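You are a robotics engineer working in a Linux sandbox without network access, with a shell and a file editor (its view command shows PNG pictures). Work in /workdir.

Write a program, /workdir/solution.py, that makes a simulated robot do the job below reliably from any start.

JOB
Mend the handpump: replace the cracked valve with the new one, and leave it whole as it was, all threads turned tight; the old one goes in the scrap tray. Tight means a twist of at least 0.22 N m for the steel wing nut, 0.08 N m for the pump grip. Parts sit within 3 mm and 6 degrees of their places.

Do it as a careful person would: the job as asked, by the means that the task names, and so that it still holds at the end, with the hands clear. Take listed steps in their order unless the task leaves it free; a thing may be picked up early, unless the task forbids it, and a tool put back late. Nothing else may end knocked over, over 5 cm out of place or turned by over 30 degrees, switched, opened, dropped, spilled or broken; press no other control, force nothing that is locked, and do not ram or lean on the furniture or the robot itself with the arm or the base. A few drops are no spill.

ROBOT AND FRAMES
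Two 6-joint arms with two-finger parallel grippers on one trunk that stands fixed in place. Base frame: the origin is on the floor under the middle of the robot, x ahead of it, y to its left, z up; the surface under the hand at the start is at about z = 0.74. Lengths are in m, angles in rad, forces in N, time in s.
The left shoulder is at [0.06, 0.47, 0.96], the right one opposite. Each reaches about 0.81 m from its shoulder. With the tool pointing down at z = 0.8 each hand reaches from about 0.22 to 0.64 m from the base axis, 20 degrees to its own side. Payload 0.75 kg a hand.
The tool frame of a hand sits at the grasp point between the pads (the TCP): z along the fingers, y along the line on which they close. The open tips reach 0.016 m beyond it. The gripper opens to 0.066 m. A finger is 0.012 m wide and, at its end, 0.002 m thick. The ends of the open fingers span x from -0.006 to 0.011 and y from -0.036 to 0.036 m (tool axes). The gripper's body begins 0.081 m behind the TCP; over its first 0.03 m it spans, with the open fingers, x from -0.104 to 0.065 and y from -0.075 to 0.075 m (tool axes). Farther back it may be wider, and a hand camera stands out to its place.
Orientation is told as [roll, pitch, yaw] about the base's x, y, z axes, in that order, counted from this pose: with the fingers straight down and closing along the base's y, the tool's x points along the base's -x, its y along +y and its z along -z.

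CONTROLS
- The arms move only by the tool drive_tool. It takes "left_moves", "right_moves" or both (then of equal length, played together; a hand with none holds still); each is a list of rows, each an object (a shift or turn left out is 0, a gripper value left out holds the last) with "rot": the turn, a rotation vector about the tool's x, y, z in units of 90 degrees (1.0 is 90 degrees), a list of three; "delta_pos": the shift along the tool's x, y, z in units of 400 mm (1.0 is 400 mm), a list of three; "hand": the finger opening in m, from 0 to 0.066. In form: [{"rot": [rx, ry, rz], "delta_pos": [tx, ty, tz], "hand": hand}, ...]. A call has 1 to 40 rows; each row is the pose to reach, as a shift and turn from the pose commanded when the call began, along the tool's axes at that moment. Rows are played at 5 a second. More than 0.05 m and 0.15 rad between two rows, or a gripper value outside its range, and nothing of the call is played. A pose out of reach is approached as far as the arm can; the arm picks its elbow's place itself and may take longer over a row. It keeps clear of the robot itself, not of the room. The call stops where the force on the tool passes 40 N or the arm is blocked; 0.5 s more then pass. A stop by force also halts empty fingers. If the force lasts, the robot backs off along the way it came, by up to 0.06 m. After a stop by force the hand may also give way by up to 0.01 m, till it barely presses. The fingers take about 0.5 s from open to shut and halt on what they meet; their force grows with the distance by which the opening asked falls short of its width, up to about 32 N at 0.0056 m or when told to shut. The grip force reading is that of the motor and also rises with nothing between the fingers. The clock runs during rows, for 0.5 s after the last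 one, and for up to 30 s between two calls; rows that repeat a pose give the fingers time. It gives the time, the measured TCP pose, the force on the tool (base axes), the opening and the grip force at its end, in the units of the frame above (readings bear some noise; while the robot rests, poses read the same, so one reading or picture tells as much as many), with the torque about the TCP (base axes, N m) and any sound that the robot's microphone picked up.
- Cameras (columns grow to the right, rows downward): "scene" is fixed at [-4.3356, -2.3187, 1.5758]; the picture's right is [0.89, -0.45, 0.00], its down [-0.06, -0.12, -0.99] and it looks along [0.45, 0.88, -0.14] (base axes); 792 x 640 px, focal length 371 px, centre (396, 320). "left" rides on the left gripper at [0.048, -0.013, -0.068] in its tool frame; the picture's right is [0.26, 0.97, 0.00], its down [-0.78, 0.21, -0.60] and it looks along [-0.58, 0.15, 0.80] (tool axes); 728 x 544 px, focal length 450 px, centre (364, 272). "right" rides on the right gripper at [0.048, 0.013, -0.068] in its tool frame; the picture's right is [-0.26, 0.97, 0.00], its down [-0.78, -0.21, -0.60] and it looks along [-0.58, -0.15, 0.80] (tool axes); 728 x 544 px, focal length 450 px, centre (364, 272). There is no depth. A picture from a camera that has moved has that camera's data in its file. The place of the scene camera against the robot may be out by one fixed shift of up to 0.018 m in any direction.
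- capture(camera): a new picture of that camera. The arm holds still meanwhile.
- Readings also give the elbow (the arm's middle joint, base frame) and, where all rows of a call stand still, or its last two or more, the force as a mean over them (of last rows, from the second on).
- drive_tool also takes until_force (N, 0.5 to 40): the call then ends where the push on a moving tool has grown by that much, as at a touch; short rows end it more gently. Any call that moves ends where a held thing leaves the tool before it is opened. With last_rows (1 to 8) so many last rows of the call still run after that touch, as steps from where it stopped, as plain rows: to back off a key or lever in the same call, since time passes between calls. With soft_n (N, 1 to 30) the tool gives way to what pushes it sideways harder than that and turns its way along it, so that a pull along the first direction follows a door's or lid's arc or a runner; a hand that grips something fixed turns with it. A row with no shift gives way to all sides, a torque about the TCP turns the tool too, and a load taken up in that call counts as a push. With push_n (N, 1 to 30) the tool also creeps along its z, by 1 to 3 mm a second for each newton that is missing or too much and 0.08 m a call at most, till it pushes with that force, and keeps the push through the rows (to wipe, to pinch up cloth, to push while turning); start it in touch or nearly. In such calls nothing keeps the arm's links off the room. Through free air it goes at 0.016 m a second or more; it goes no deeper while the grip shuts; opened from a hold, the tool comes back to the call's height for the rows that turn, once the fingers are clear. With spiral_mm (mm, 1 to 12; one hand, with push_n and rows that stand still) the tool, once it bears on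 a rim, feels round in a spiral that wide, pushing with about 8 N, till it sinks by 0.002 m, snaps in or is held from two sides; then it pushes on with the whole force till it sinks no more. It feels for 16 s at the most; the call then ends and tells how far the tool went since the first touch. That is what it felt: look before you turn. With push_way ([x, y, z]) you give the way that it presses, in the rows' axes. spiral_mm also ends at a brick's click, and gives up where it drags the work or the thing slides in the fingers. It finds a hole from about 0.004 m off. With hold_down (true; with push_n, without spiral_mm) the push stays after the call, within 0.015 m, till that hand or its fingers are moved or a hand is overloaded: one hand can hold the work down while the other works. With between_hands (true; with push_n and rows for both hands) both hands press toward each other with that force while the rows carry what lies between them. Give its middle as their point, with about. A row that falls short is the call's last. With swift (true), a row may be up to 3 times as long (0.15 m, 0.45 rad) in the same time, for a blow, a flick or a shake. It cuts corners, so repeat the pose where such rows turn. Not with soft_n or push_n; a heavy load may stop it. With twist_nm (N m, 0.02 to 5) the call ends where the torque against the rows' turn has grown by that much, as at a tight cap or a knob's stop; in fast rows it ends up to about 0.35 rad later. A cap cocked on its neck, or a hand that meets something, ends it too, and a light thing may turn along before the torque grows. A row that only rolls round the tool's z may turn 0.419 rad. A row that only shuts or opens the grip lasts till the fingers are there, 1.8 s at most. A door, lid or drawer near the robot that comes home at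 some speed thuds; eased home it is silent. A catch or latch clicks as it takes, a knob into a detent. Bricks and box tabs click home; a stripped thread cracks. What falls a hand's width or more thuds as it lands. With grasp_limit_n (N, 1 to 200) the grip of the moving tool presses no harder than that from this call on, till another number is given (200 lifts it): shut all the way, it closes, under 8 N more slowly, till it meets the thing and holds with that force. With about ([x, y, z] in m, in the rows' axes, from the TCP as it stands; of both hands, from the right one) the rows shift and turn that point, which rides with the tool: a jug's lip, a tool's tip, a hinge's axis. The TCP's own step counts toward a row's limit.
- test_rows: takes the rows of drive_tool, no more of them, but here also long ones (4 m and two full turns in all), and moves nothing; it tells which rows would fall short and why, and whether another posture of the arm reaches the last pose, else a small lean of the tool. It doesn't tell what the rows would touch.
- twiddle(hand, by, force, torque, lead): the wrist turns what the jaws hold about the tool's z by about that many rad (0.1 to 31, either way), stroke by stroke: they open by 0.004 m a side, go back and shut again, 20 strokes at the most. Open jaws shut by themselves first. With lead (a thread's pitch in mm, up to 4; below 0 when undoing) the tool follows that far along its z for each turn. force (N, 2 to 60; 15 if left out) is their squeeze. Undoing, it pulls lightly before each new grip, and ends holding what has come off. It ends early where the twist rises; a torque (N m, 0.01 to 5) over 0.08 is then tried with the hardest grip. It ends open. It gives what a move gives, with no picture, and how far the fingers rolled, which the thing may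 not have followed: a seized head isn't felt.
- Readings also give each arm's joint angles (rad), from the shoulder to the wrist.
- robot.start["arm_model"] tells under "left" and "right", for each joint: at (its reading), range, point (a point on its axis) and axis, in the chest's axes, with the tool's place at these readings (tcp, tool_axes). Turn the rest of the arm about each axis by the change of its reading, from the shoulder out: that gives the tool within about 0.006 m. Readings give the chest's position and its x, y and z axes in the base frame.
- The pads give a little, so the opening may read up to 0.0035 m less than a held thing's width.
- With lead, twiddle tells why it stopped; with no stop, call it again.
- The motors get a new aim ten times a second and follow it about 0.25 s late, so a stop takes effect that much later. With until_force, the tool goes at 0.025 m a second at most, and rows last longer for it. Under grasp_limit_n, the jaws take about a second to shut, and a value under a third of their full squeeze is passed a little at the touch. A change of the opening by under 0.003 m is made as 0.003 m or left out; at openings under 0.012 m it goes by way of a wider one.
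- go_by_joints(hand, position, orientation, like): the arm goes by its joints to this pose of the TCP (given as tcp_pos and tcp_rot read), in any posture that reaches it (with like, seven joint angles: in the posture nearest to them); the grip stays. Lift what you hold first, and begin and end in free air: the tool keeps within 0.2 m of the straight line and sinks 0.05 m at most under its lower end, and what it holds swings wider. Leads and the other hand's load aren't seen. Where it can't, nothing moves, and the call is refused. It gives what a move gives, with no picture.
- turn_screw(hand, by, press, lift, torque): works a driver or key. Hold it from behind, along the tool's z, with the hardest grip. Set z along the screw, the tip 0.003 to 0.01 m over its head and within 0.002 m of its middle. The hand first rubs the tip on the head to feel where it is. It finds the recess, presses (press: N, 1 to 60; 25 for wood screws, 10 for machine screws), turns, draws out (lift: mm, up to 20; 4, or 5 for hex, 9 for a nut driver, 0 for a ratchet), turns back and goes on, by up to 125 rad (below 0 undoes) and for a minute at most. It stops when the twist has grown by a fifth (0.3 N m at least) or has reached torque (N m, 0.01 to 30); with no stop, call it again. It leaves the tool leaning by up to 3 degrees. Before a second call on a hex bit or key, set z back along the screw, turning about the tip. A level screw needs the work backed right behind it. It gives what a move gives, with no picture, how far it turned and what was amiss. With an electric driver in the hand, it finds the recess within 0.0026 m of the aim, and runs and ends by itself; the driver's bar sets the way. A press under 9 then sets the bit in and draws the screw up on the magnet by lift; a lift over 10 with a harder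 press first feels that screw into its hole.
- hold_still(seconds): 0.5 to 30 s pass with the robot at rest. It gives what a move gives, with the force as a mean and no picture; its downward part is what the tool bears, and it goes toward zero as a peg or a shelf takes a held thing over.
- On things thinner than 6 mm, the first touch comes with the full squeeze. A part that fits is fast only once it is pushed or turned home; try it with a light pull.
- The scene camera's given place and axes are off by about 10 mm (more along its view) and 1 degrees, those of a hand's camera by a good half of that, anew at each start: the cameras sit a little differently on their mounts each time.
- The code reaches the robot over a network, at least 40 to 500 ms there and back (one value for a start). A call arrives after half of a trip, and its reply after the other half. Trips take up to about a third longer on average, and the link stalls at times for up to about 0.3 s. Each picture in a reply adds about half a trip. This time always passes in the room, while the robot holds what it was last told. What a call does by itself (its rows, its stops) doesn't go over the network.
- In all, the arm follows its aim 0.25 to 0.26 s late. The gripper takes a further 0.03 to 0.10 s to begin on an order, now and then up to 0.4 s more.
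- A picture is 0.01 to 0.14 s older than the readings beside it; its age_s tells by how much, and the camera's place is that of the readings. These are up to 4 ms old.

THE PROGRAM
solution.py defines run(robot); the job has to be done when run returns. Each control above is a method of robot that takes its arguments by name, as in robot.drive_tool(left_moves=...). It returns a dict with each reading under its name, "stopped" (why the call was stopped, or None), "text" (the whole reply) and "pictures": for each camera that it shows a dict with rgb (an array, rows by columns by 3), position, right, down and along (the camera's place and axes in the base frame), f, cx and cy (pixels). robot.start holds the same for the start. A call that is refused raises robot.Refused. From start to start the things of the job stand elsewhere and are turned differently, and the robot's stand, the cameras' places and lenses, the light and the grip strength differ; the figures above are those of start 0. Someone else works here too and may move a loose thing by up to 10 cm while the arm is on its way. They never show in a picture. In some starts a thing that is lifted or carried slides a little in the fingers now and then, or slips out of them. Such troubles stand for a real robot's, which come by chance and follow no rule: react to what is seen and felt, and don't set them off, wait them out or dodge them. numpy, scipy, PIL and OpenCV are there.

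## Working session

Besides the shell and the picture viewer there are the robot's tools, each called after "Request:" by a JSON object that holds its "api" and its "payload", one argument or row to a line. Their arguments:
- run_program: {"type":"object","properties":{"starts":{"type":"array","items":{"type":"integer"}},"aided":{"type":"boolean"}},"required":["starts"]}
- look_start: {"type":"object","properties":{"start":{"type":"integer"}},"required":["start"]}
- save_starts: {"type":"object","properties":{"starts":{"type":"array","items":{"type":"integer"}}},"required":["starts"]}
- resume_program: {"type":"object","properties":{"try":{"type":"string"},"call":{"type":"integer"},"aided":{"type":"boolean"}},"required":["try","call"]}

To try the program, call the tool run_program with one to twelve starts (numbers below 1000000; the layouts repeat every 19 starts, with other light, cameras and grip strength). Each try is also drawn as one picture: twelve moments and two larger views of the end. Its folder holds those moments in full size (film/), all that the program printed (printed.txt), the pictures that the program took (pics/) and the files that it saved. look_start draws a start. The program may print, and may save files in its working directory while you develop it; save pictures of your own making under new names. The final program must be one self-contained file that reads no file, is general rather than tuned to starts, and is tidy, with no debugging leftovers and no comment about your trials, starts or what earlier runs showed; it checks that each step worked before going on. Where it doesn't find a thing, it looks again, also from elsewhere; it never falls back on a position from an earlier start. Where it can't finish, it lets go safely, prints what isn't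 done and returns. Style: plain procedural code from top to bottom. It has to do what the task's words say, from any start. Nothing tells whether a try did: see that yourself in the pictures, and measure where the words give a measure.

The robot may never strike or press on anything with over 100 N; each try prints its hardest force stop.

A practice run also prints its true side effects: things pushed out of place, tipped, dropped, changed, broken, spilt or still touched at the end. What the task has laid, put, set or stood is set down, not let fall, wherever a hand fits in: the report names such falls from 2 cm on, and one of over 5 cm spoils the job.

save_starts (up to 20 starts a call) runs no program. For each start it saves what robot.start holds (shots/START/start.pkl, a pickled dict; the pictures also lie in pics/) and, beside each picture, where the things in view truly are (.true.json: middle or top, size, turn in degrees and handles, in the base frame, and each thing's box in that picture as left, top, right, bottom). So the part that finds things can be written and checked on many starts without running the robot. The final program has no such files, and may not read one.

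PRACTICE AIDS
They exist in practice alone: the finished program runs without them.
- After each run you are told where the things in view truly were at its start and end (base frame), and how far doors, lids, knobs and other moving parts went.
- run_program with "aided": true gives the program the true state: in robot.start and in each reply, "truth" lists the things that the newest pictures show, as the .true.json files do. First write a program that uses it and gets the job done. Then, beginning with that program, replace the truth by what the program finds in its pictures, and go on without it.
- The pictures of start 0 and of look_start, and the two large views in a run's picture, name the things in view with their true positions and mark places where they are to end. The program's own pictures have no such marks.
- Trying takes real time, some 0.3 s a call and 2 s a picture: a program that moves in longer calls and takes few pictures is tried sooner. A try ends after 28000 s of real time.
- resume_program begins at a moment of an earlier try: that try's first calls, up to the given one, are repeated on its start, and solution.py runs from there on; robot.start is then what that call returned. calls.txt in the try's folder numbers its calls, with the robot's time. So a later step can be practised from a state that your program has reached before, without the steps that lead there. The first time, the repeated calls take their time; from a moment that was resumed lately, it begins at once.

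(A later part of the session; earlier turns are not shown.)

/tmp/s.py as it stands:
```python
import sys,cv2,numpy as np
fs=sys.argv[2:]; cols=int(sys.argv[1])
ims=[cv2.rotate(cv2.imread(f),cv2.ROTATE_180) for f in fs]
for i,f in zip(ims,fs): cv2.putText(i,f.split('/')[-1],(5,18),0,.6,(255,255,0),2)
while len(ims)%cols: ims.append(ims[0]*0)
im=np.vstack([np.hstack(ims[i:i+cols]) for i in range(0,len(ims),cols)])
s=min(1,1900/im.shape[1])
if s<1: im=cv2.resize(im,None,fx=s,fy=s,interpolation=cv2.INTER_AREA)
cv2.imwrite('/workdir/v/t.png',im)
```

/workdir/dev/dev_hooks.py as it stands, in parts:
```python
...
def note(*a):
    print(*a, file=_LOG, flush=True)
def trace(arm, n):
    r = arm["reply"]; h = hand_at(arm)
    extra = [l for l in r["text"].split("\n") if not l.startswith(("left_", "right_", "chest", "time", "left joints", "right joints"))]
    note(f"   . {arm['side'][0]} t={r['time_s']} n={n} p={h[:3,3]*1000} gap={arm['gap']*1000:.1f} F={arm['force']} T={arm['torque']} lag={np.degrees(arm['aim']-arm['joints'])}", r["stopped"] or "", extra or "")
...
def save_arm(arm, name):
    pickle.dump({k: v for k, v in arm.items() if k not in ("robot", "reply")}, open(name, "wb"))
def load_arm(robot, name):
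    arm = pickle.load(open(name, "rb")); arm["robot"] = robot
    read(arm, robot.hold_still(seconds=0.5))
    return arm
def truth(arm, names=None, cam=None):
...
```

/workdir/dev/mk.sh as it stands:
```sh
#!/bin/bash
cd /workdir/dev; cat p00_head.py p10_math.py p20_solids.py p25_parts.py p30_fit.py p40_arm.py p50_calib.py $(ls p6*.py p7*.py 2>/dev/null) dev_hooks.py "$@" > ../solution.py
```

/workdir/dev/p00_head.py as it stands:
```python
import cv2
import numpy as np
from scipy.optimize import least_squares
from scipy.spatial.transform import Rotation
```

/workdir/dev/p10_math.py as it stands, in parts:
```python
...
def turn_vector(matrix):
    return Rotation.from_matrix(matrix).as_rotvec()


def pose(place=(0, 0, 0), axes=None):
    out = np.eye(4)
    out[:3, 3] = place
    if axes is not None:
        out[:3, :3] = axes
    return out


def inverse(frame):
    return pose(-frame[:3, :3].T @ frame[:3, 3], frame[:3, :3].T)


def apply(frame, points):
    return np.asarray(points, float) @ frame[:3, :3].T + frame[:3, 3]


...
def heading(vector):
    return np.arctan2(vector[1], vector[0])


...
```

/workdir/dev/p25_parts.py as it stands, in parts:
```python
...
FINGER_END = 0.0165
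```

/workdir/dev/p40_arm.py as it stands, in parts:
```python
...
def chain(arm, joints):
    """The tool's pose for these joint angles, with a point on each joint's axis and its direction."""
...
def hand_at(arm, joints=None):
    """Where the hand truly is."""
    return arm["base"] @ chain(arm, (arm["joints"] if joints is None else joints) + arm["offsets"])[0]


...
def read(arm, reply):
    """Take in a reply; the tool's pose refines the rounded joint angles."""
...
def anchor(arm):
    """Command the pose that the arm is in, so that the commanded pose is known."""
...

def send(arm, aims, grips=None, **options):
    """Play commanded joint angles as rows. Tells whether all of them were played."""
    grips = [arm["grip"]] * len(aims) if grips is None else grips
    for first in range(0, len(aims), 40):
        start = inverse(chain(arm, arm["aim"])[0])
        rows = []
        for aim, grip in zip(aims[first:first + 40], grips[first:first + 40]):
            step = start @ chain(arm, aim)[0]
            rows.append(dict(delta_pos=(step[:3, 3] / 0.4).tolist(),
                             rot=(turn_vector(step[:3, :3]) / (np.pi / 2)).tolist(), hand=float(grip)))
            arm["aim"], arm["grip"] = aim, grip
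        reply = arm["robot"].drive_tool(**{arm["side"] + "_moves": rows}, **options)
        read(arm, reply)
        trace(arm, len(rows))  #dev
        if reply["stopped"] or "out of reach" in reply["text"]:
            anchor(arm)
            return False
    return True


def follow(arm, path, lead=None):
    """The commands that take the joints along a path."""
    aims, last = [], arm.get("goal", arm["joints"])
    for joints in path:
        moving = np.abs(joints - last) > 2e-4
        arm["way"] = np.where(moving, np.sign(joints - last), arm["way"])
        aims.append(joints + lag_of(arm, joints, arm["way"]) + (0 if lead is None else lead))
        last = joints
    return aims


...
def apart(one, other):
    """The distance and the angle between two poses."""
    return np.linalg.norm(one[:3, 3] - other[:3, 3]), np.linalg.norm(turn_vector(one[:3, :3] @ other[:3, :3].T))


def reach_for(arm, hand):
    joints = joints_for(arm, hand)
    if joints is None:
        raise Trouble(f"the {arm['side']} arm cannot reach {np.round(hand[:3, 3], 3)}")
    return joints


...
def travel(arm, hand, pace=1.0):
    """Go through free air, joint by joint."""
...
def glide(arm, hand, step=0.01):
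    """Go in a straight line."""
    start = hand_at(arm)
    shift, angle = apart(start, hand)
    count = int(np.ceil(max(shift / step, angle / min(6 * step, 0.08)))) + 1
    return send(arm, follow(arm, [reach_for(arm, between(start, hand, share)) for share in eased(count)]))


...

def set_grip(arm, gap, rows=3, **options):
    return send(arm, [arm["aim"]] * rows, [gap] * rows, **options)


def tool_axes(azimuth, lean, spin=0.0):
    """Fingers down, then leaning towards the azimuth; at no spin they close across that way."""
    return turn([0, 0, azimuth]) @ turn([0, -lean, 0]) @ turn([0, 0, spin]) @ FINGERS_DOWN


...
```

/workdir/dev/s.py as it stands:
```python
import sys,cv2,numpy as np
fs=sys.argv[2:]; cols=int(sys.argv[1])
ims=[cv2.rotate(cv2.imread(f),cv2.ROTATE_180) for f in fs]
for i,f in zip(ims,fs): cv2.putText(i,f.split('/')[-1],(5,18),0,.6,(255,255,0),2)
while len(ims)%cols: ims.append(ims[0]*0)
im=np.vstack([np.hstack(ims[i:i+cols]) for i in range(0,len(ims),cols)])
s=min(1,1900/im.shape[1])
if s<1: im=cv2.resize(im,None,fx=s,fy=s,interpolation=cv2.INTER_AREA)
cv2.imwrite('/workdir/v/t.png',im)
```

Request:
{"api": "resume_program", "payload": {
  "try": "007_start4",
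  "call": 44,
  "aided": true
}}

```text
start 4: the program crashed; ended at 79 s after 8 calls; force stops 0; side effects: lp nut0 is still touched; picture: runs/010_start4/film.png
truly, at the start (base frame, m): new valve middle [0.296, 0.049, 0.751], turned 68.0 degrees; pump barrel middle [0.49, 0.3, 0.82], turned -90.0 degrees; spout head middle [0.467, 0.3, 0.875], turned -90.0 degrees; pump cover middle [0.49, 0.3, 0.903], turned -90.0 degrees; steel wing nut middle [0.49, 0.36, 0.913], turned -90.0 degrees; steel wing nut middle [0.49, 0.24, 0.913], turned -90.0 degrees; pump grip middle [0.49, 0.3, 0.948], turned -90.0 degrees
truly, at the end (base frame, m): new valve middle [0.296, 0.049, 0.751], turned 68.0 degrees; pump barrel middle [0.49, 0.3, 0.82], turned -90.0 degrees; pump plunger middle [0.49, 0.3, 0.875], turned -90.0 degrees; spout head middle [0.467, 0.3, 0.875], turned -90.0 degrees; pump cover middle [0.49, 0.3, 0.903], turned -90.0 degrees; steel wing nut middle [0.49, 0.36, 0.913], turned -90.0 degrees; pump grip middle [0.49, 0.3, 0.948], turned -90.0 degrees; scrap tray middle [0.534, 0.034, 0.755], turned 171.0 degrees; leaflet middle [0.821, 0.649, 0.873], turned -86.0 degrees; crusher crank middle [0.539, -0.512, 0.773], turned -2.0 degrees
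Traceback (most recent call last):
  File "solution.py", line 718, in run
    send(L,follow(L,path))
    ~~~~^^^^^^^^^^^^^^^^^^
  File "solution.py", line 477, in send
    reply = arm["robot"].drive_tool(**{arm["side"] + "_moves": rows}, **options)
Refused: row 1 steps farther than a row can; nothing moved
```

```bash
cd /workdir/runs/; cd $(ls -d 0* | tail -1); pwd; cut -c1-250 log.txt; cd pics; python /workdir/dev/s.py 4 $(ls *left.png | tail -12)
```

```text
/workdir/runs/010_start4
   . l t=70.4 n=2 p=[  0.26  59.67 229.68] gap=66.0 F=[ 1.1 -1.  -2.2] T=[ 0.03 -0.04 -0.04] lag=[-0.32 -1.75 -0.93  0.17  0.19  0.47]  
   . l t=71.5 n=1 p=[  0.47  59.33 230.05] gap=30.0 F=[-0.2 -0.2 -1.9] T=[ 0.   -0.02 -0.04] lag=[-0.32 -1.75 -0.85  0.08  0.17  0.13]  
   . l t=75.2 n=15 p=[ -0.29  57.82 215.56] gap=30.0 F=[ 0.2 -0.2  1.6] T=[0.   0.07 0.01] lag=[ 0.28 -0.49 -0.32  0.12 -0.07 -0.63]  
   . l t=77.1 n=6 p=[  0.27  57.19 183.21] gap=30.0 F=[0.5 0.3 2.1] T=[0.06 0.03 0.01] lag=[ 0.26 -0.34 -0.    0.36 -0.32  0.06]  
   . l t=78.4 n=2 p=[ -0.26  57.24 182.9 ] gap=16.3 F=[-1.2  1.3  4.7] T=[-0.02  0.01 -0.04] lag=[ 0.26 -0.33 -0.08  0.34 -0.36  0.06]  
```

View /workdir/v/t.png

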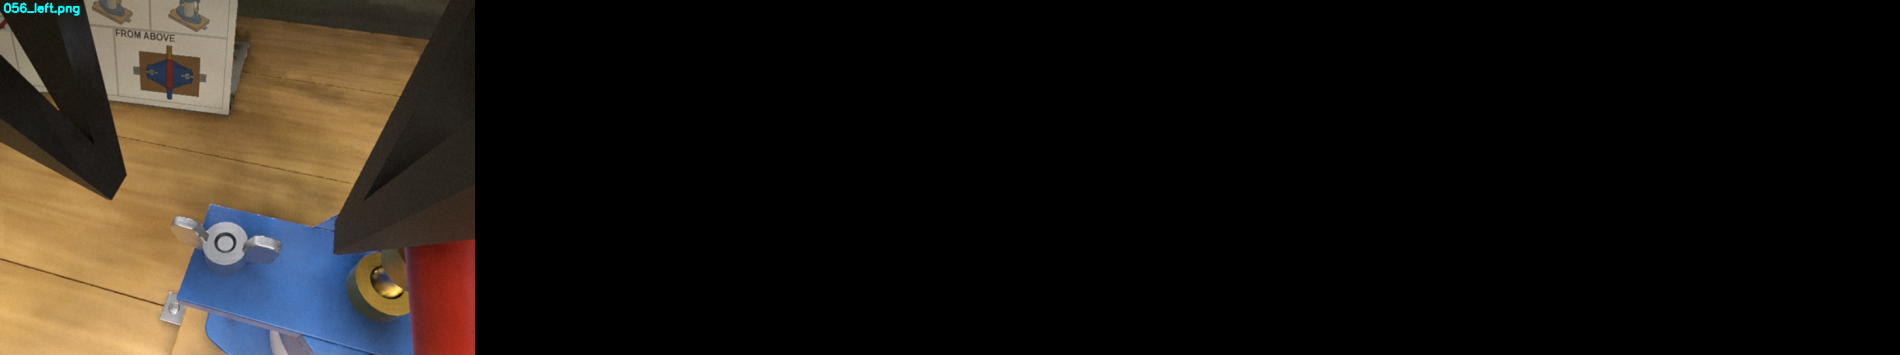

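```bash
cd /workdir/dev; python - <<'E'
s=open('p40_arm.py').read()
old=s[s.index('def send('):s.index('def follow(')]
new='''def send(arm, aims, grip=None, **options):
    """Play commanded joint angles as rows. Tells whether all of them were played."""
    arm["grip"] = arm["grip"] if grip is None else float(grip)
    steps = [arm["aim"]]
    for aim in aims:
        shift, angle = apart(chain(arm, steps[-1])[0], chain(arm, aim)[0])
        steps += list(np.linspace(steps[-1], aim, 2 + int(max(shift / 0.046, angle / 0.143)))[1:])
    for first in range(1, len(steps), 40):
        start = inverse(chain(arm, arm["aim"])[0])
        rows = []
        for arm["aim"] in steps[first:first + 40]:
            step = start @ chain(arm, arm["aim"])[0]
            rows.append(dict(delta_pos=(step[:3, 3] / 0.4).tolist(),
                             rot=(turn_vector(step[:3, :3]) / (np.pi / 2)).tolist(), hand=arm["grip"]))
        reply = arm["robot"].drive_tool(**{arm["side"] + "_moves": rows}, **options)
        read(arm, reply)
        trace(arm, len(rows))  #dev
        if reply["stopped"] or "out of reach" in reply["text"]:
            anchor(arm)
            return False
    return True


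'''
s=s.replace(old,new)
s=s.replace('''def set_grip(arm, gap, rows=3, **options):
    return send(arm, [arm["aim"]] * rows, [gap] * rows, **options)''','''def set_grip(arm, gap, rows=2, **options):
    return send(arm, [arm["aim"]] * rows, gap, **options)''')
open('p40_arm.py','w').write(s)
E
./mk.sh x2.py
```

```text
(no output)
```

Request:
{"api": "resume_program", "payload": {
  "try": "007_start4",
  "call": 44,
  "aided": true
}}

```text
start 4: the program ran to its end; ended at 129 s after 39 calls; force stops 0; side effects: none; picture: runs/011_start4/film.png
truly, at the start (base frame, m): new valve middle [0.296, 0.049, 0.751], turned 68.0 degrees; pump barrel middle [0.49, 0.3, 0.82], turned -90.0 degrees; spout head middle [0.467, 0.3, 0.875], turned -90.0 degrees; pump cover middle [0.49, 0.3, 0.903], turned -90.0 degrees; steel wing nut middle [0.49, 0.36, 0.913], turned -90.0 degrees; steel wing nut middle [0.49, 0.24, 0.913], turned -90.0 degrees; pump grip middle [0.49, 0.3, 0.948], turned -90.0 degrees
truly, at the end (base frame, m): new valve middle [0.296, 0.049, 0.751], turned 68.0 degrees; pump barrel middle [0.49, 0.3, 0.82], turned -90.0 degrees; pump plunger middle [0.49, 0.3, 0.875], turned -90.0 degrees; spout head middle [0.467, 0.3, 0.876], turned -90.0 degrees; pump cover middle [0.49, 0.3, 0.904], turned -90.0 degrees; steel wing nut middle [0.49, 0.36, 0.916], turned 136.0 degrees; pump grip middle [0.49, 0.3, 0.948], turned -90.0 degrees; scrap tray middle [0.534, 0.034, 0.755], turned 171.0 degrees; crusher crank middle [0.539, -0.512, 0.773], turned -2.0 degrees
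```

```bash
cd /workdir/runs/; cd $(ls -d 0* | tail -1); pwd; cut -c1-250 log.txt; cd pics; python /workdir/dev/s.py 4 $(ls *left.png | tail -12)
```

```text
/workdir/runs/011_start4
   . l t=70.4 n=2 p=[  0.26  59.67 229.68] gap=66.0 F=[ 1.1 -1.  -2.2] T=[ 0.03 -0.04 -0.04] lag=[-0.32 -1.75 -0.93  0.17  0.19  0.47]  
   . l t=71.5 n=1 p=[  0.47  59.33 230.05] gap=30.0 F=[-0.2 -0.2 -1.9] T=[ 0.   -0.02 -0.04] lag=[-0.32 -1.75 -0.85  0.08  0.17  0.13]  
   . l t=75.8 n=18 p=[ -0.33  57.26 216.73] gap=30.0 F=[ 1.2 -0.5  2. ] T=[0.01 0.09 0.01] lag=[ 0.28 -0.38 -0.25 -0.05 -0.14 -0.47]  
   . l t=77.7 n=6 p=[  0.05  56.57 183.19] gap=30.0 F=[0.3 0.1 1.5] T=[0.04 0.06 0.07] lag=[ 0.27 -0.35  0.    0.15 -0.34  0.07]  
   . l t=79.0 n=2 p=[ -0.3   56.61 183.04] gap=16.3 F=[1.5 0.  5.6] T=[0.04 0.11 0.  ] lag=[ 0.26 -0.32 -0.07  0.14 -0.35  0.07]  
   . l t=82.3 n=13 p=[  3.32  60.3  183.41] gap=16.3 F=[ 4.4 -1.6  0.4] T=[ 0.07  0.06 -0.08] lag=[-0.32 -1.6   0.04  0.02 -0.13  0.63]  
   . l t=83.6 n=2 p=[  2.9   60.86 182.84] gap=30.4 F=[ 3.7 -0.6  0.7] T=[ 0.03  0.02 -0.05] lag=[-0.24 -1.54 -0.17 -0.05  0.    0.35]  
   . l t=85.3 n=5 p=[  1.66  60.56 216.37] gap=30.4 F=[-0.2 -0.7 -1.5] T=[ 0.02 -0.05 -0.05] lag=[-0.21 -1.49 -1.3   0.06  0.19  0.11]  
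picture 1 (truth)
      TRUTH steel wing nut [0.49, 0.36, 0.913] yaw 0.0 tilt 0 [0.902, 0.924] [0.042, 0.018, 0.022]
   . l t=86.7 n=1 p=[  1.71  59.84 217.35] gap=0.0 F=[-0.5 -0.1 -2.5] T=[ 0.02 -0.04 -0.01] lag=[-0.21 -1.43 -1.19 -0.14  0.11  0.13]  
   . l t=88.0 n=3 p=[  2.86  76.09 212.34] gap=0.0 F=[ 4.9 -1.6  1.3] T=[-0.03  0.05  0.03] lag=[-0.24 -1.48 -0.34 -0.27  0.06 -0.41]  
   . l t=89.3 n=3 p=[  3.75  76.65 193.14] gap=0.0 F=[0.4 0.  0.7] T=[0.03 0.02 0.02] lag=[ 0.4  -0.47 -0.08 -0.13 -0.08 -0.04]  
   . l t=97.3 n=36 p=[  3.75  68.51 198.96] gap=0.0 F=[ 3.7 -4.4  1.2] T=[-0.01  0.01  0.03] lag=[-1.04 -1.62  0.2  -0.23  0.01 -0.56]  
picture 2 (truth)
      TRUTH steel wing nut [0.49, 0.36, 0.915] yaw 72.0 tilt 0 [0.904, 0.925] [0.042, 0.018, 0.022]
turns 2.999999999999998
   . l t=103.1 n=24 p=[  4.42  72.95 202.03] gap=0.0 F=[ 4.3 -2.4  1.6] T=[-0.03 -0.05  0.04] lag=[-0.72 -1.56  0.21  0.02 -0.09 -0.56]  
picture 3 (truth)
      TRUTH steel wing nut [0.49, 0.36, 0.915] yaw -76.0 tilt 0 [0.904, 0.926] [0.042, 0.018, 0.022]
turns 4.9999999999999964
   . l t=106.6 n=12 p=[  3.97  76.12 200.44] gap=0.0 F=[ 4.2 -1.  -0.3] T=[-0.04  0.04 -0.02] lag=[-0.23 -1.83  0.06  0.12 -0.17 -0.03]  
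picture 4 (truth)
      TRUTH steel wing nut [0.49, 0.36, 0.916] yaw 17.0 tilt 0 [0.905, 0.926] [0.042, 0.018, 0.022]
turns 6.000000000000003
   . l t=109.9 n=12 p=[  3.7   76.39 201.97] gap=0.0 F=[ 4.3 -1.   0.3] T=[-0.03  0.06  0.04] lag=[-0.29 -1.7  -0.09 -0.01 -0.07 -0.36]  
picture 5 (truth)
      TRUTH steel wing nut [0.49, 0.36, 0.916] yaw 44.0 tilt 0 [0.905, 0.926] [0.042, 0.018, 0.022]
turns 7.000000000000008
   . l t=112.1 n=6 p=[  0.22  45.66 200.87] gap=0.0 F=[-6.3  1.7 -1.3] T=[-0.01  0.03 -0.06] lag=[-0.16 -0.28 -1.49  0.12 -0.02  0.19]  
picture 6 (truth)
      TRUTH steel wing nut [0.49, 0.36, 0.916] yaw 112.0 tilt 0 [0.905, 0.927] [0.042, 0.018, 0.022]
turns 7.500000000000011
   . l t=114.3 n=6 p=[  3.9   76.97 203.22] gap=0.0 F=[ 4.2 -2.   0.6] T=[0.01 0.04 0.08] lag=[-0.19 -1.82  0.1  -0.06 -0.29  0.09]  
picture 7 (truth)
      TRUTH steel wing nut [0.49, 0.36, 0.916] yaw 136.0 tilt 0 [0.905, 0.927] [0.042, 0.018, 0.022]
turns 8.000000000000014
   . l t=116.5 n=6 p=[  1.72  44.25 203.72] gap=0.0 F=[-4.5  1.4 -0.9] T=[ 0.   -0.04 -0.08] lag=[-0.31 -0.27 -1.19  0.18  0.08  0.02]  
picture 8 (truth)
      TRUTH steel wing nut [0.49, 0.36, 0.916] yaw 136.0 tilt 0 [0.905, 0.927] [0.042, 0.018, 0.022]
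turns 8.500000000000016
   . l t=118.6 n=6 p=[  4.61  75.39 203.42] gap=0.0 F=[ 4.3 -1.1  0.2] T=[-0.05  0.03  0.06] lag=[-0.42 -2.11  0.33  0.04 -0.3  -0.28]  
picture 9 (truth)
      TRUTH steel wing nut [0.49, 0.36, 0.916] yaw 136.0 tilt 0 [0.905, 0.927] [0.042, 0.018, 0.022]
turns 9.00000000000002
   . l t=121.0 n=6 p=[  2.94  45.18 205.37] gap=0.0 F=[-2.9  0.5  0.4] T=[ 0.01  0.05 -0.06] lag=[-0.19 -0.47 -0.79  0.28 -0.19  0.16]  
picture 10 (truth)
      TRUTH steel wing nut [0.49, 0.36, 0.916] yaw 136.0 tilt 0 [0.905, 0.927] [0.042, 0.018, 0.022]
turns 9.500000000000021
   . l t=123.1 n=6 p=[  3.92  75.15 206.11] gap=0.0 F=[ 4.5 -1.1 -0.1] T=[-0.03  0.02  0.03] lag=[-0.32 -1.64 -0.11  0.06  0.09 -0.06]  
picture 11 (truth)
      TRUTH steel wing nut [0.49, 0.36, 0.916] yaw 136.0 tilt 0 [0.905, 0.927] [0.042, 0.018, 0.022]
turns 10.000000000000023
   . l t=125.3 n=6 p=[  1.6   46.21 205.93] gap=0.0 F=[-3.8  0.2 -0.3] T=[ 0.02 -0.04 -0.02] lag=[-0.16 -0.2  -1.36  0.04  0.12  0.23]  
picture 12 (truth)
      TRUTH steel wing nut [0.49, 0.36, 0.916] yaw 136.0 tilt 0 [0.905, 0.927] [0.042, 0.018, 0.022]
turns 10.500000000000028
   . l t=126.9 n=1 p=[  2.44  47.6  205.64] gap=50.3 F=[-2.6  1.5 -0.2] T=[-0.02 -0.01 -0.07] lag=[ 0.04 -0.3  -1.25  0.05  0.12  0.24]  
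   . l t=128.5 n=4 p=[  2.29  59.19 230.48] gap=50.4 F=[ 0.1 -0.6 -2.6] T=[ 0.04 -0.04  0.09] lag=[-0.42 -1.75 -1.07  0.19  0.14 -0.7 ]  
picture 13 (truth)
      TRUTH steel wing nut [0.49, 0.36, 0.916] yaw 136.0 tilt 0 [0.905, 0.927] [0.042, 0.018, 0.022]
```

View /workdir/v/t.png

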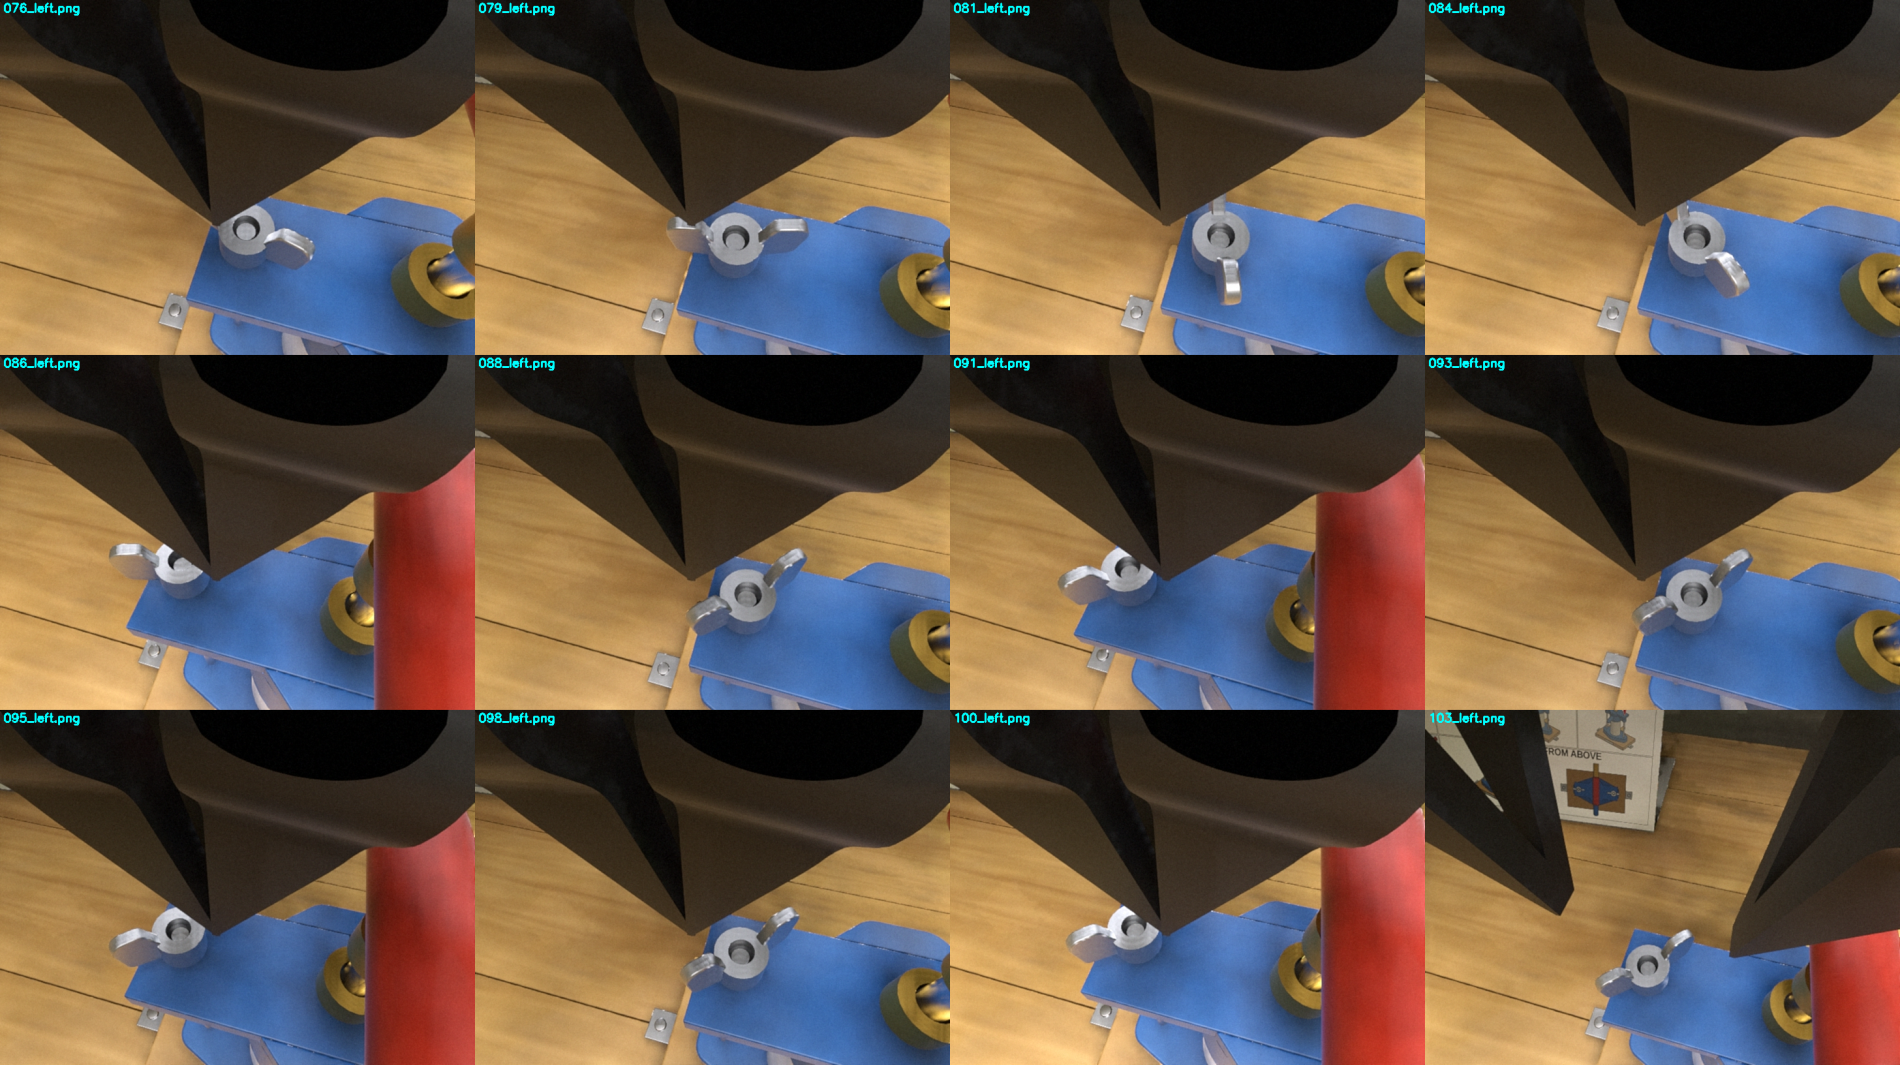

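```bash
cd /workdir/dev; tail -2 ../runs/011_start4/calls.txt; cat > x2.py <<'E'
TIP=np.array([.003,0,FINGER_END])
def at_tip(place,axes): return pose(np.asarray(place)-axes@TIP,axes)
def run(robot):
    L=load_arm(robot,'/workdir/runs/011_start4/L.pkl'); anchor(L)
    set_grip(L,0,1)
    ax=tool_axes(0,0)
    a0=np.radians(136-90); z=.162+.0033+.004; r=.02; a1=a0
    glide(L,at_tip([r*np.cos(a0),.06+r*np.sin(a0),.195],ax))
    glide(L,at_tip([r*np.cos(a0),.06+r*np.sin(a0),z],ax))
    r=.016
    for n in (2,1,1,.5,.5,.5,.5,.5,.5,.5):
        path=[]
        for k in range(int(12*n)):
            a0+=np.pi/6; z+=.00125/12
            path.append(reach_for(L,at_tip([r*np.cos(a0),.06+r*np.sin(a0),z],ax)))
        send(L,follow(L,path))
        t=truth(L,['nut']); note('turns',(a0-a1)/2/np.pi, 'z',z+FINGER_END)
    glide(L,at_tip([r*np.cos(a0),.06+r*np.sin(a0),.215],ax))
    set_grip(L,.05,1)
    truth(L,['nut'])
    save_arm(L,'L.pkl')
E
./mk.sh x2.py
```

```text
82 128.5 s drive_tool
83 128.7 s capture
```

Request:
{"api": "resume_program", "payload": {
  "try": "011_start4",
  "call": 83,
  "aided": true
}}

```text
start 4: the program ran to its end; ended at 164 s after 29 calls; force stops 1, the hardest at 42 N; side effects: none; picture: runs/012_start4/film.png
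truly, at the start (base frame, m): new valve middle [0.296, 0.049, 0.751], turned 68.0 degrees; pump barrel middle [0.49, 0.3, 0.82], turned -90.0 degrees; spout head middle [0.467, 0.3, 0.875], turned -90.0 degrees; pump cover middle [0.49, 0.3, 0.903], turned -90.0 degrees; steel wing nut middle [0.49, 0.36, 0.913], turned -90.0 degrees; steel wing nut middle [0.49, 0.24, 0.913], turned -90.0 degrees; pump grip middle [0.49, 0.3, 0.948], turned -90.0 degrees
truly, at the end (base frame, m): new valve middle [0.296, 0.049, 0.751], turned 68.0 degrees; pump barrel middle [0.49, 0.3, 0.82], turned -90.0 degrees; pump plunger middle [0.49, 0.3, 0.875], turned -90.0 degrees; spout head middle [0.467, 0.3, 0.876], turned -90.0 degrees; pump cover middle [0.49, 0.3, 0.904], turned -90.0 degrees; steel wing nut middle [0.49, 0.36, 0.917], turned 70.0 degrees; steel wing nut middle [0.49, 0.24, 0.913], turned -90.0 degrees; pump grip middle [0.49, 0.3, 0.948], turned -90.0 degrees; scrap tray middle [0.534, 0.034, 0.755], turned 171.0 degrees; crusher crank middle [0.539, -0.512, 0.773], turned -2.0 degrees
```

```bash
cd /workdir/runs/; cd $(ls -d 0* | tail -1); pwd; cut -c1-250 log.txt; cd pics; python /workdir/dev/s.py 4 $(ls *left.png | tail -12)
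```

```text
/workdir/runs/012_start4
   . l t=131.9 n=1 p=[  2.04  59.25 232.12] gap=0.0 F=[-0.5 -0.5 -1. ] T=[ 0.01 -0.07  0.01] lag=[ 0.03 -1.03 -0.58 -0.05 -0.23 -0.02]  
   . l t=133.4 n=4 p=[ 16.61  74.97 212.07] gap=0.0 F=[-4.6  0.9 -0.3] T=[-0.02  0.06  0.07] lag=[-0.25 -0.55 -0.73 -0.11 -0.52 -0.3 ]  
   . l t=134.9 n=4 p=[ 16.98  74.72 187.5 ] gap=0.0 F=[ 0.9 -0.1  2.1] T=[ 0.    0.09 -0.09] lag=[ 0.36 -0.41  0.06  0.16 -0.45  0.26]  
   . l t=137.6 n=24 p=[  0.65  72.94 187.36] gap=0.0 F=[11.1 -0.1  2.7] T=[ 0.06  0.07 -0.04] lag=[-1.03 -1.21 -1.26  1.11 -2.49 -3.2 ] stopped in row 10 (left hand): the force on the tool passed its limit at 42 N (the readings are from after the sto
picture 1 (truth)
      TRUTH steel wing nut [0.49, 0.36, 0.916] yaw 166.0 tilt 0 [0.905, 0.927] [0.042, 0.018, 0.022]
turns 1.9999999999999991 z 0.18829999999999975
   . l t=142.0 n=12 p=[ 15.94  68.3  189.87] gap=0.1 F=[ 7.6 -2.2 -0.5] T=[0.   0.   0.08] lag=[-0.51 -2.05  0.37 -0.13 -0.15 -0.43]  ['stops so far: 1, the hardest at 42 N']
picture 2 (truth)
      TRUTH steel wing nut [0.49, 0.36, 0.916] yaw 84.0 tilt 0 [0.905, 0.927] [0.042, 0.018, 0.022]
turns 2.9999999999999982 z 0.1895499999999996
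   . l t=145.5 n=12 p=[ 15.26  71.1  190.86] gap=0.0 F=[ 5.5 -1.2 -0.2] T=[0.1  0.03 0.07] lag=[-0.32 -2.06  0.33 -0.13 -0.45 -0.15]  ['stops so far: 1, the hardest at 42 N']
picture 3 (truth)
      TRUTH steel wing nut [0.49, 0.36, 0.916] yaw 87.0 tilt 0 [0.905, 0.927] [0.042, 0.018, 0.022]
turns 3.9999999999999973 z 0.19079999999999947
   . l t=147.6 n=6 p=[ -7.35  68.19 190.98] gap=0.0 F=[-9.7  8.1  2.5] T=[ 0.01  0.07 -0.02] lag=[ 2.3  -0.37 -1.17  1.09 -0.72  0.41]  ['stops so far: 1, the hardest at 42 N']
picture 4 (truth)
      TRUTH steel wing nut [0.49, 0.36, 0.916] yaw -178.0 tilt 0 [0.905, 0.927] [0.042, 0.018, 0.022]
turns 4.4999999999999964 z 0.1914249999999994
   . l t=149.8 n=6 p=[ 15.33  71.04 192.9 ] gap=0.0 F=[ 5.3 -1.2 -0.6] T=[ 0.02 -0.01  0.05] lag=[-0.28 -1.92  0.27  0.08 -0.36 -0.43]  ['stops so far: 1, the hardest at 42 N']
picture 5 (truth)
      TRUTH steel wing nut [0.49, 0.36, 0.916] yaw 104.0 tilt 0 [0.905, 0.927] [0.042, 0.018, 0.022]
turns 4.9999999999999964 z 0.19204999999999933
   . l t=152.0 n=6 p=[ -4.55  62.9  195.24] gap=0.0 F=[-3.1  5.2  1.1] T=[-0.02  0.05 -0.06] lag=[ 1.97 -0.12 -0.93  0.5   0.03  0.52]  ['stops so far: 1, the hardest at 42 N']
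picture 6 (truth)
      TRUTH steel wing nut [0.49, 0.36, 0.916] yaw -161.0 tilt 0 [0.905, 0.927] [0.042, 0.018, 0.022]
turns 5.499999999999999 z 0.19267499999999926
   . l t=154.1 n=6 p=[ 15.06  70.35 193.76] gap=0.0 F=[ 4.5 -1.3 -0.2] T=[0.03 0.04 0.08] lag=[-0.33 -1.81  0.02 -0.02 -0.05 -0.06]  ['stops so far: 1, the hardest at 42 N']
picture 7 (truth)
      TRUTH steel wing nut [0.49, 0.36, 0.916] yaw -98.0 tilt 0 [0.906, 0.927] [0.042, 0.018, 0.022]
turns 6.000000000000003 z 0.1932999999999992
   . l t=156.4 n=6 p=[ -1.62  65.02 196.57] gap=0.0 F=[ 0.6  5.1 -0.2] T=[-0.02 -0.1  -0.05] lag=[ 2.32 -0.21 -0.79  0.53  0.5   0.76]  ['stops so far: 1, the hardest at 42 N']
picture 8 (truth)
      TRUTH steel wing nut [0.49, 0.36, 0.917] yaw 5.0 tilt 0 [0.906, 0.928] [0.042, 0.018, 0.022]
turns 6.500000000000005 z 0.19392499999999913
   . l t=158.5 n=6 p=[ 14.03  61.51 195.92] gap=0.0 F=[ 5.3 -4.9 -0.1] T=[-0.03 -0.01  0.03] lag=[-1.27 -1.61 -0.12 -0.44  0.39 -0.38]  ['stops so far: 1, the hardest at 42 N']
picture 9 (truth)
      TRUTH steel wing nut [0.49, 0.36, 0.917] yaw 39.0 tilt 0 [0.906, 0.928] [0.042, 0.018, 0.022]
turns 7.000000000000008 z 0.19454999999999906
   . l t=160.7 n=6 p=[-11.18  53.08 195.61] gap=0.0 F=[-6.4  3.4  0.1] T=[-0.02 -0.03 -0.06] lag=[ 0.7  -0.01 -1.52  0.03 -0.27  0.54]  ['stops so far: 1, the hardest at 42 N']
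picture 10 (truth)
      TRUTH steel wing nut [0.49, 0.36, 0.917] yaw 70.0 tilt 0 [0.906, 0.928] [0.042, 0.018, 0.022]
turns 7.500000000000011 z 0.195174999999999
   . l t=162.6 n=5 p=[ -9.19  48.78 231.11] gap=0.0 F=[ 1.2 -0.1 -2.3] T=[ 0.05 -0.06 -0.03] lag=[ 0.27 -1.58 -1.15  0.27  0.08  0.05]  ['stops so far: 1, the hardest at 42 N']
   . l t=163.7 n=1 p=[ -8.98  48.5  232.34] gap=50.3 F=[-0.1 -0.3 -2. ] T=[ 0.04 -0.01 -0.06] lag=[ 0.24 -1.56 -0.95  0.26 -0.11  0.03]  ['stops so far: 1, the hardest at 42 N']
picture 11 (truth)
      TRUTH steel wing nut [0.49, 0.36, 0.917] yaw 70.0 tilt 0 [0.906, 0.928] [0.042, 0.018, 0.022]
      TRUTH steel wing nut [0.49, 0.24, 0.913] yaw -90.0 tilt 0 [0.902, 0.923] [0.042, 0.018, 0.022]
```

View /workdir/v/t.png

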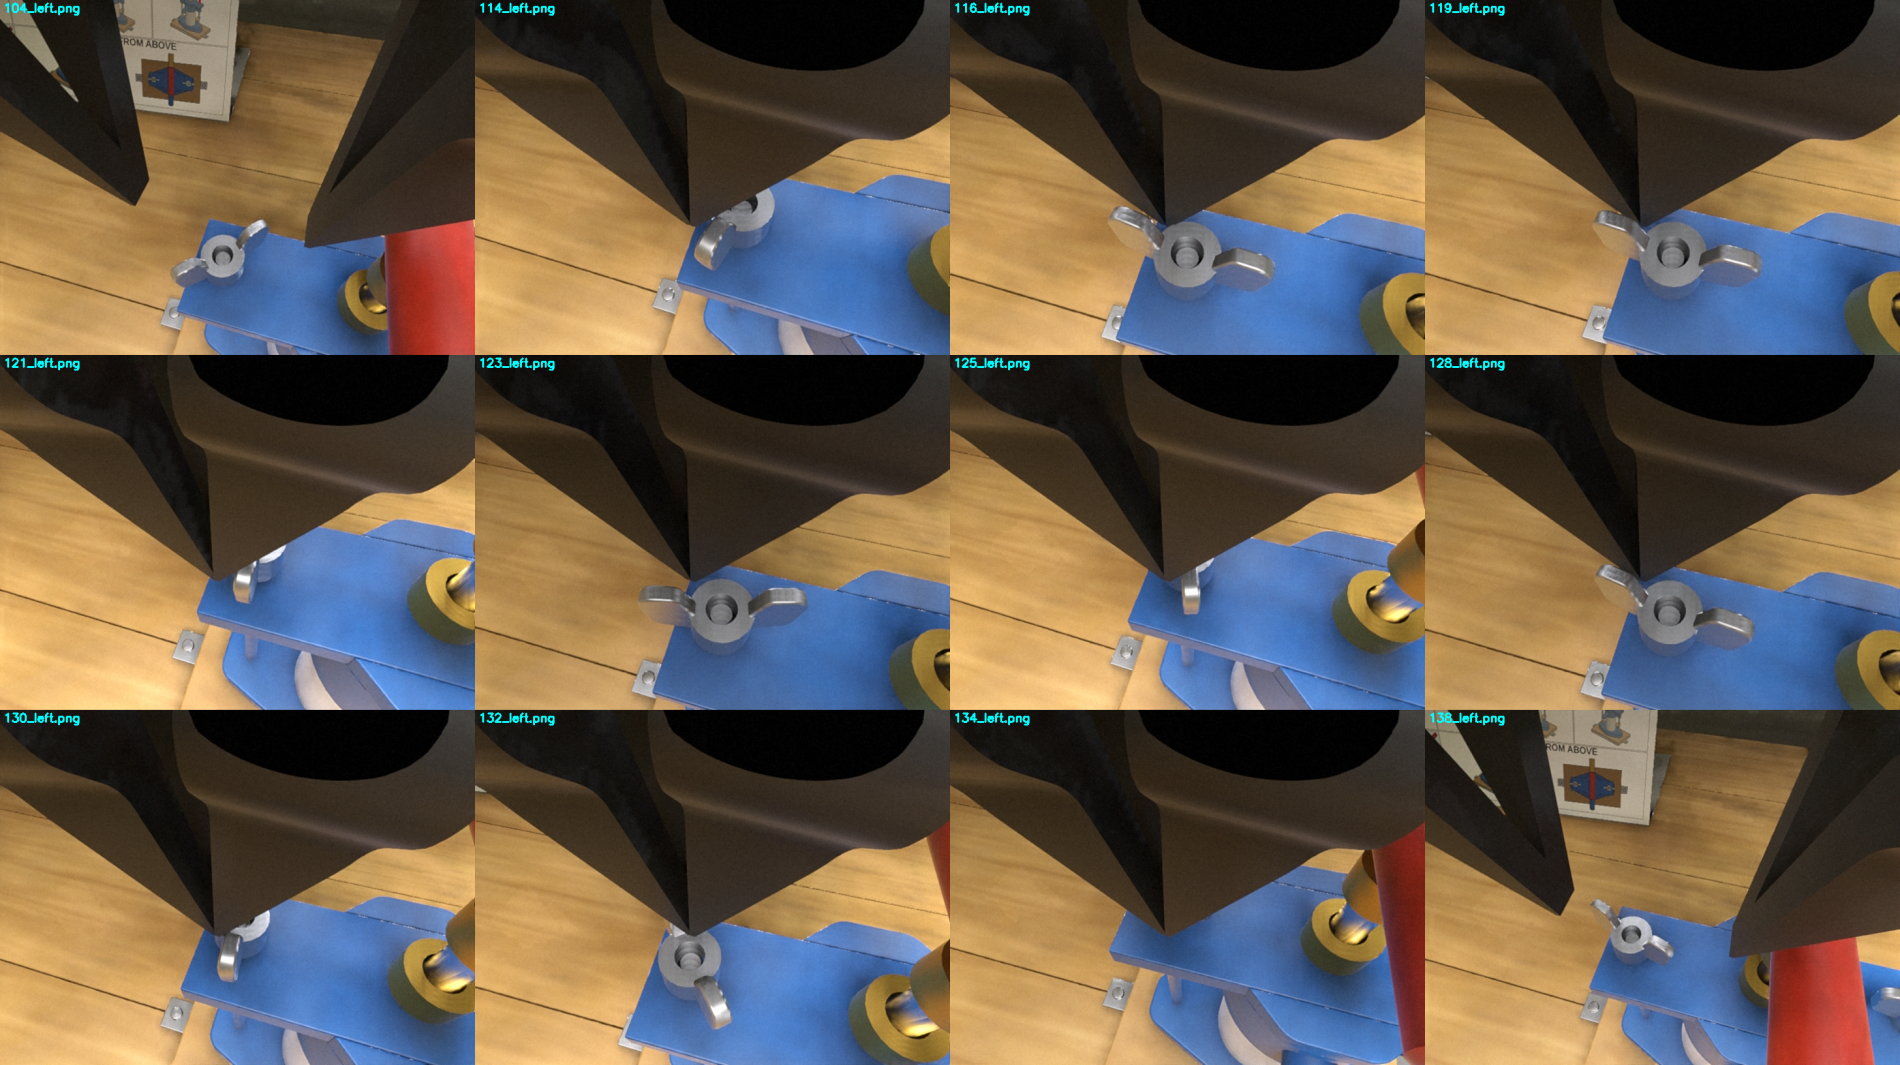

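```bash
cd /workdir/dev; cat > x2.py <<'E'
TIP=np.array([.003,0,FINGER_END])
def at_tip(place,axes): return pose(np.asarray(place)-axes@TIP,axes)
def run(robot):
    L=load_arm(robot,'/workdir/runs/011_start4/L.pkl'); anchor(L)
    set_grip(L,0,1)
    ax=tool_axes(np.pi/2,-0.05)
    a0=np.radians(136-90); z=.162+.0033+.009; r=.022; a1=a0
    travel(L,at_tip([r*np.cos(a0),.06+r*np.sin(a0),.205],ax),1.5)
    glide(L,at_tip([r*np.cos(a0),.06+r*np.sin(a0),z],ax))
    for n in (2,1,1,.5,.5,.5,.5,.5,.5,.5):
        path=[]
        for k in range(int(12*n)):
            a0+=np.pi/6; z+=.00125/12
            path.append(reach_for(L,at_tip([r*np.cos(a0),.06+r*np.sin(a0),z],ax)))
        send(L,follow(L,path))
        tip=apply(hand_at(L),TIP)-[0,.06,0]
        t=truth(L,['nut']); note('turns',(a0-a1)/2/np.pi, 'z',z*1000, 'tip r',np.hypot(*tip[:2])*1000,'a',np.degrees(heading(tip)),'z',tip[2]*1000)
    glide(L,at_tip([r*np.cos(a0),.06+r*np.sin(a0),.215],ax))
    set_grip(L,.05,1)
    truth(L,['nut'])
    save_arm(L,'L.pkl')
E
./mk.sh x2.py
```

```text
(no output)
```

Request:
{"api": "resume_program", "payload": {
  "try": "011_start4",
  "call": 83,
  "aided": true
}}

```text
start 4: the program ran to its end; ended at 168 s after 29 calls; force stops 1, the hardest at 41 N; side effects: none; picture: runs/013_start4/film.png
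truly, at the start (base frame, m): new valve middle [0.296, 0.049, 0.751], turned 68.0 degrees; pump barrel middle [0.49, 0.3, 0.82], turned -90.0 degrees; spout head middle [0.467, 0.3, 0.875], turned -90.0 degrees; pump cover middle [0.49, 0.3, 0.903], turned -90.0 degrees; steel wing nut middle [0.49, 0.36, 0.913], turned -90.0 degrees; steel wing nut middle [0.49, 0.24, 0.913], turned -90.0 degrees; pump grip middle [0.49, 0.3, 0.948], turned -90.0 degrees
truly, at the end (base frame, m): new valve middle [0.296, 0.049, 0.751], turned 68.0 degrees; pump barrel middle [0.49, 0.3, 0.82], turned -90.0 degrees; spout head middle [0.467, 0.3, 0.876], turned -90.0 degrees; pump cover middle [0.49, 0.3, 0.904], turned -90.0 degrees; steel wing nut middle [0.49, 0.36, 0.92], turned 48.0 degrees; pump grip middle [0.49, 0.3, 0.948], turned -90.0 degrees; scrap tray middle [0.534, 0.034, 0.755], turned 171.0 degrees; crusher crank middle [0.539, -0.512, 0.773], turned -2.0 degrees
```

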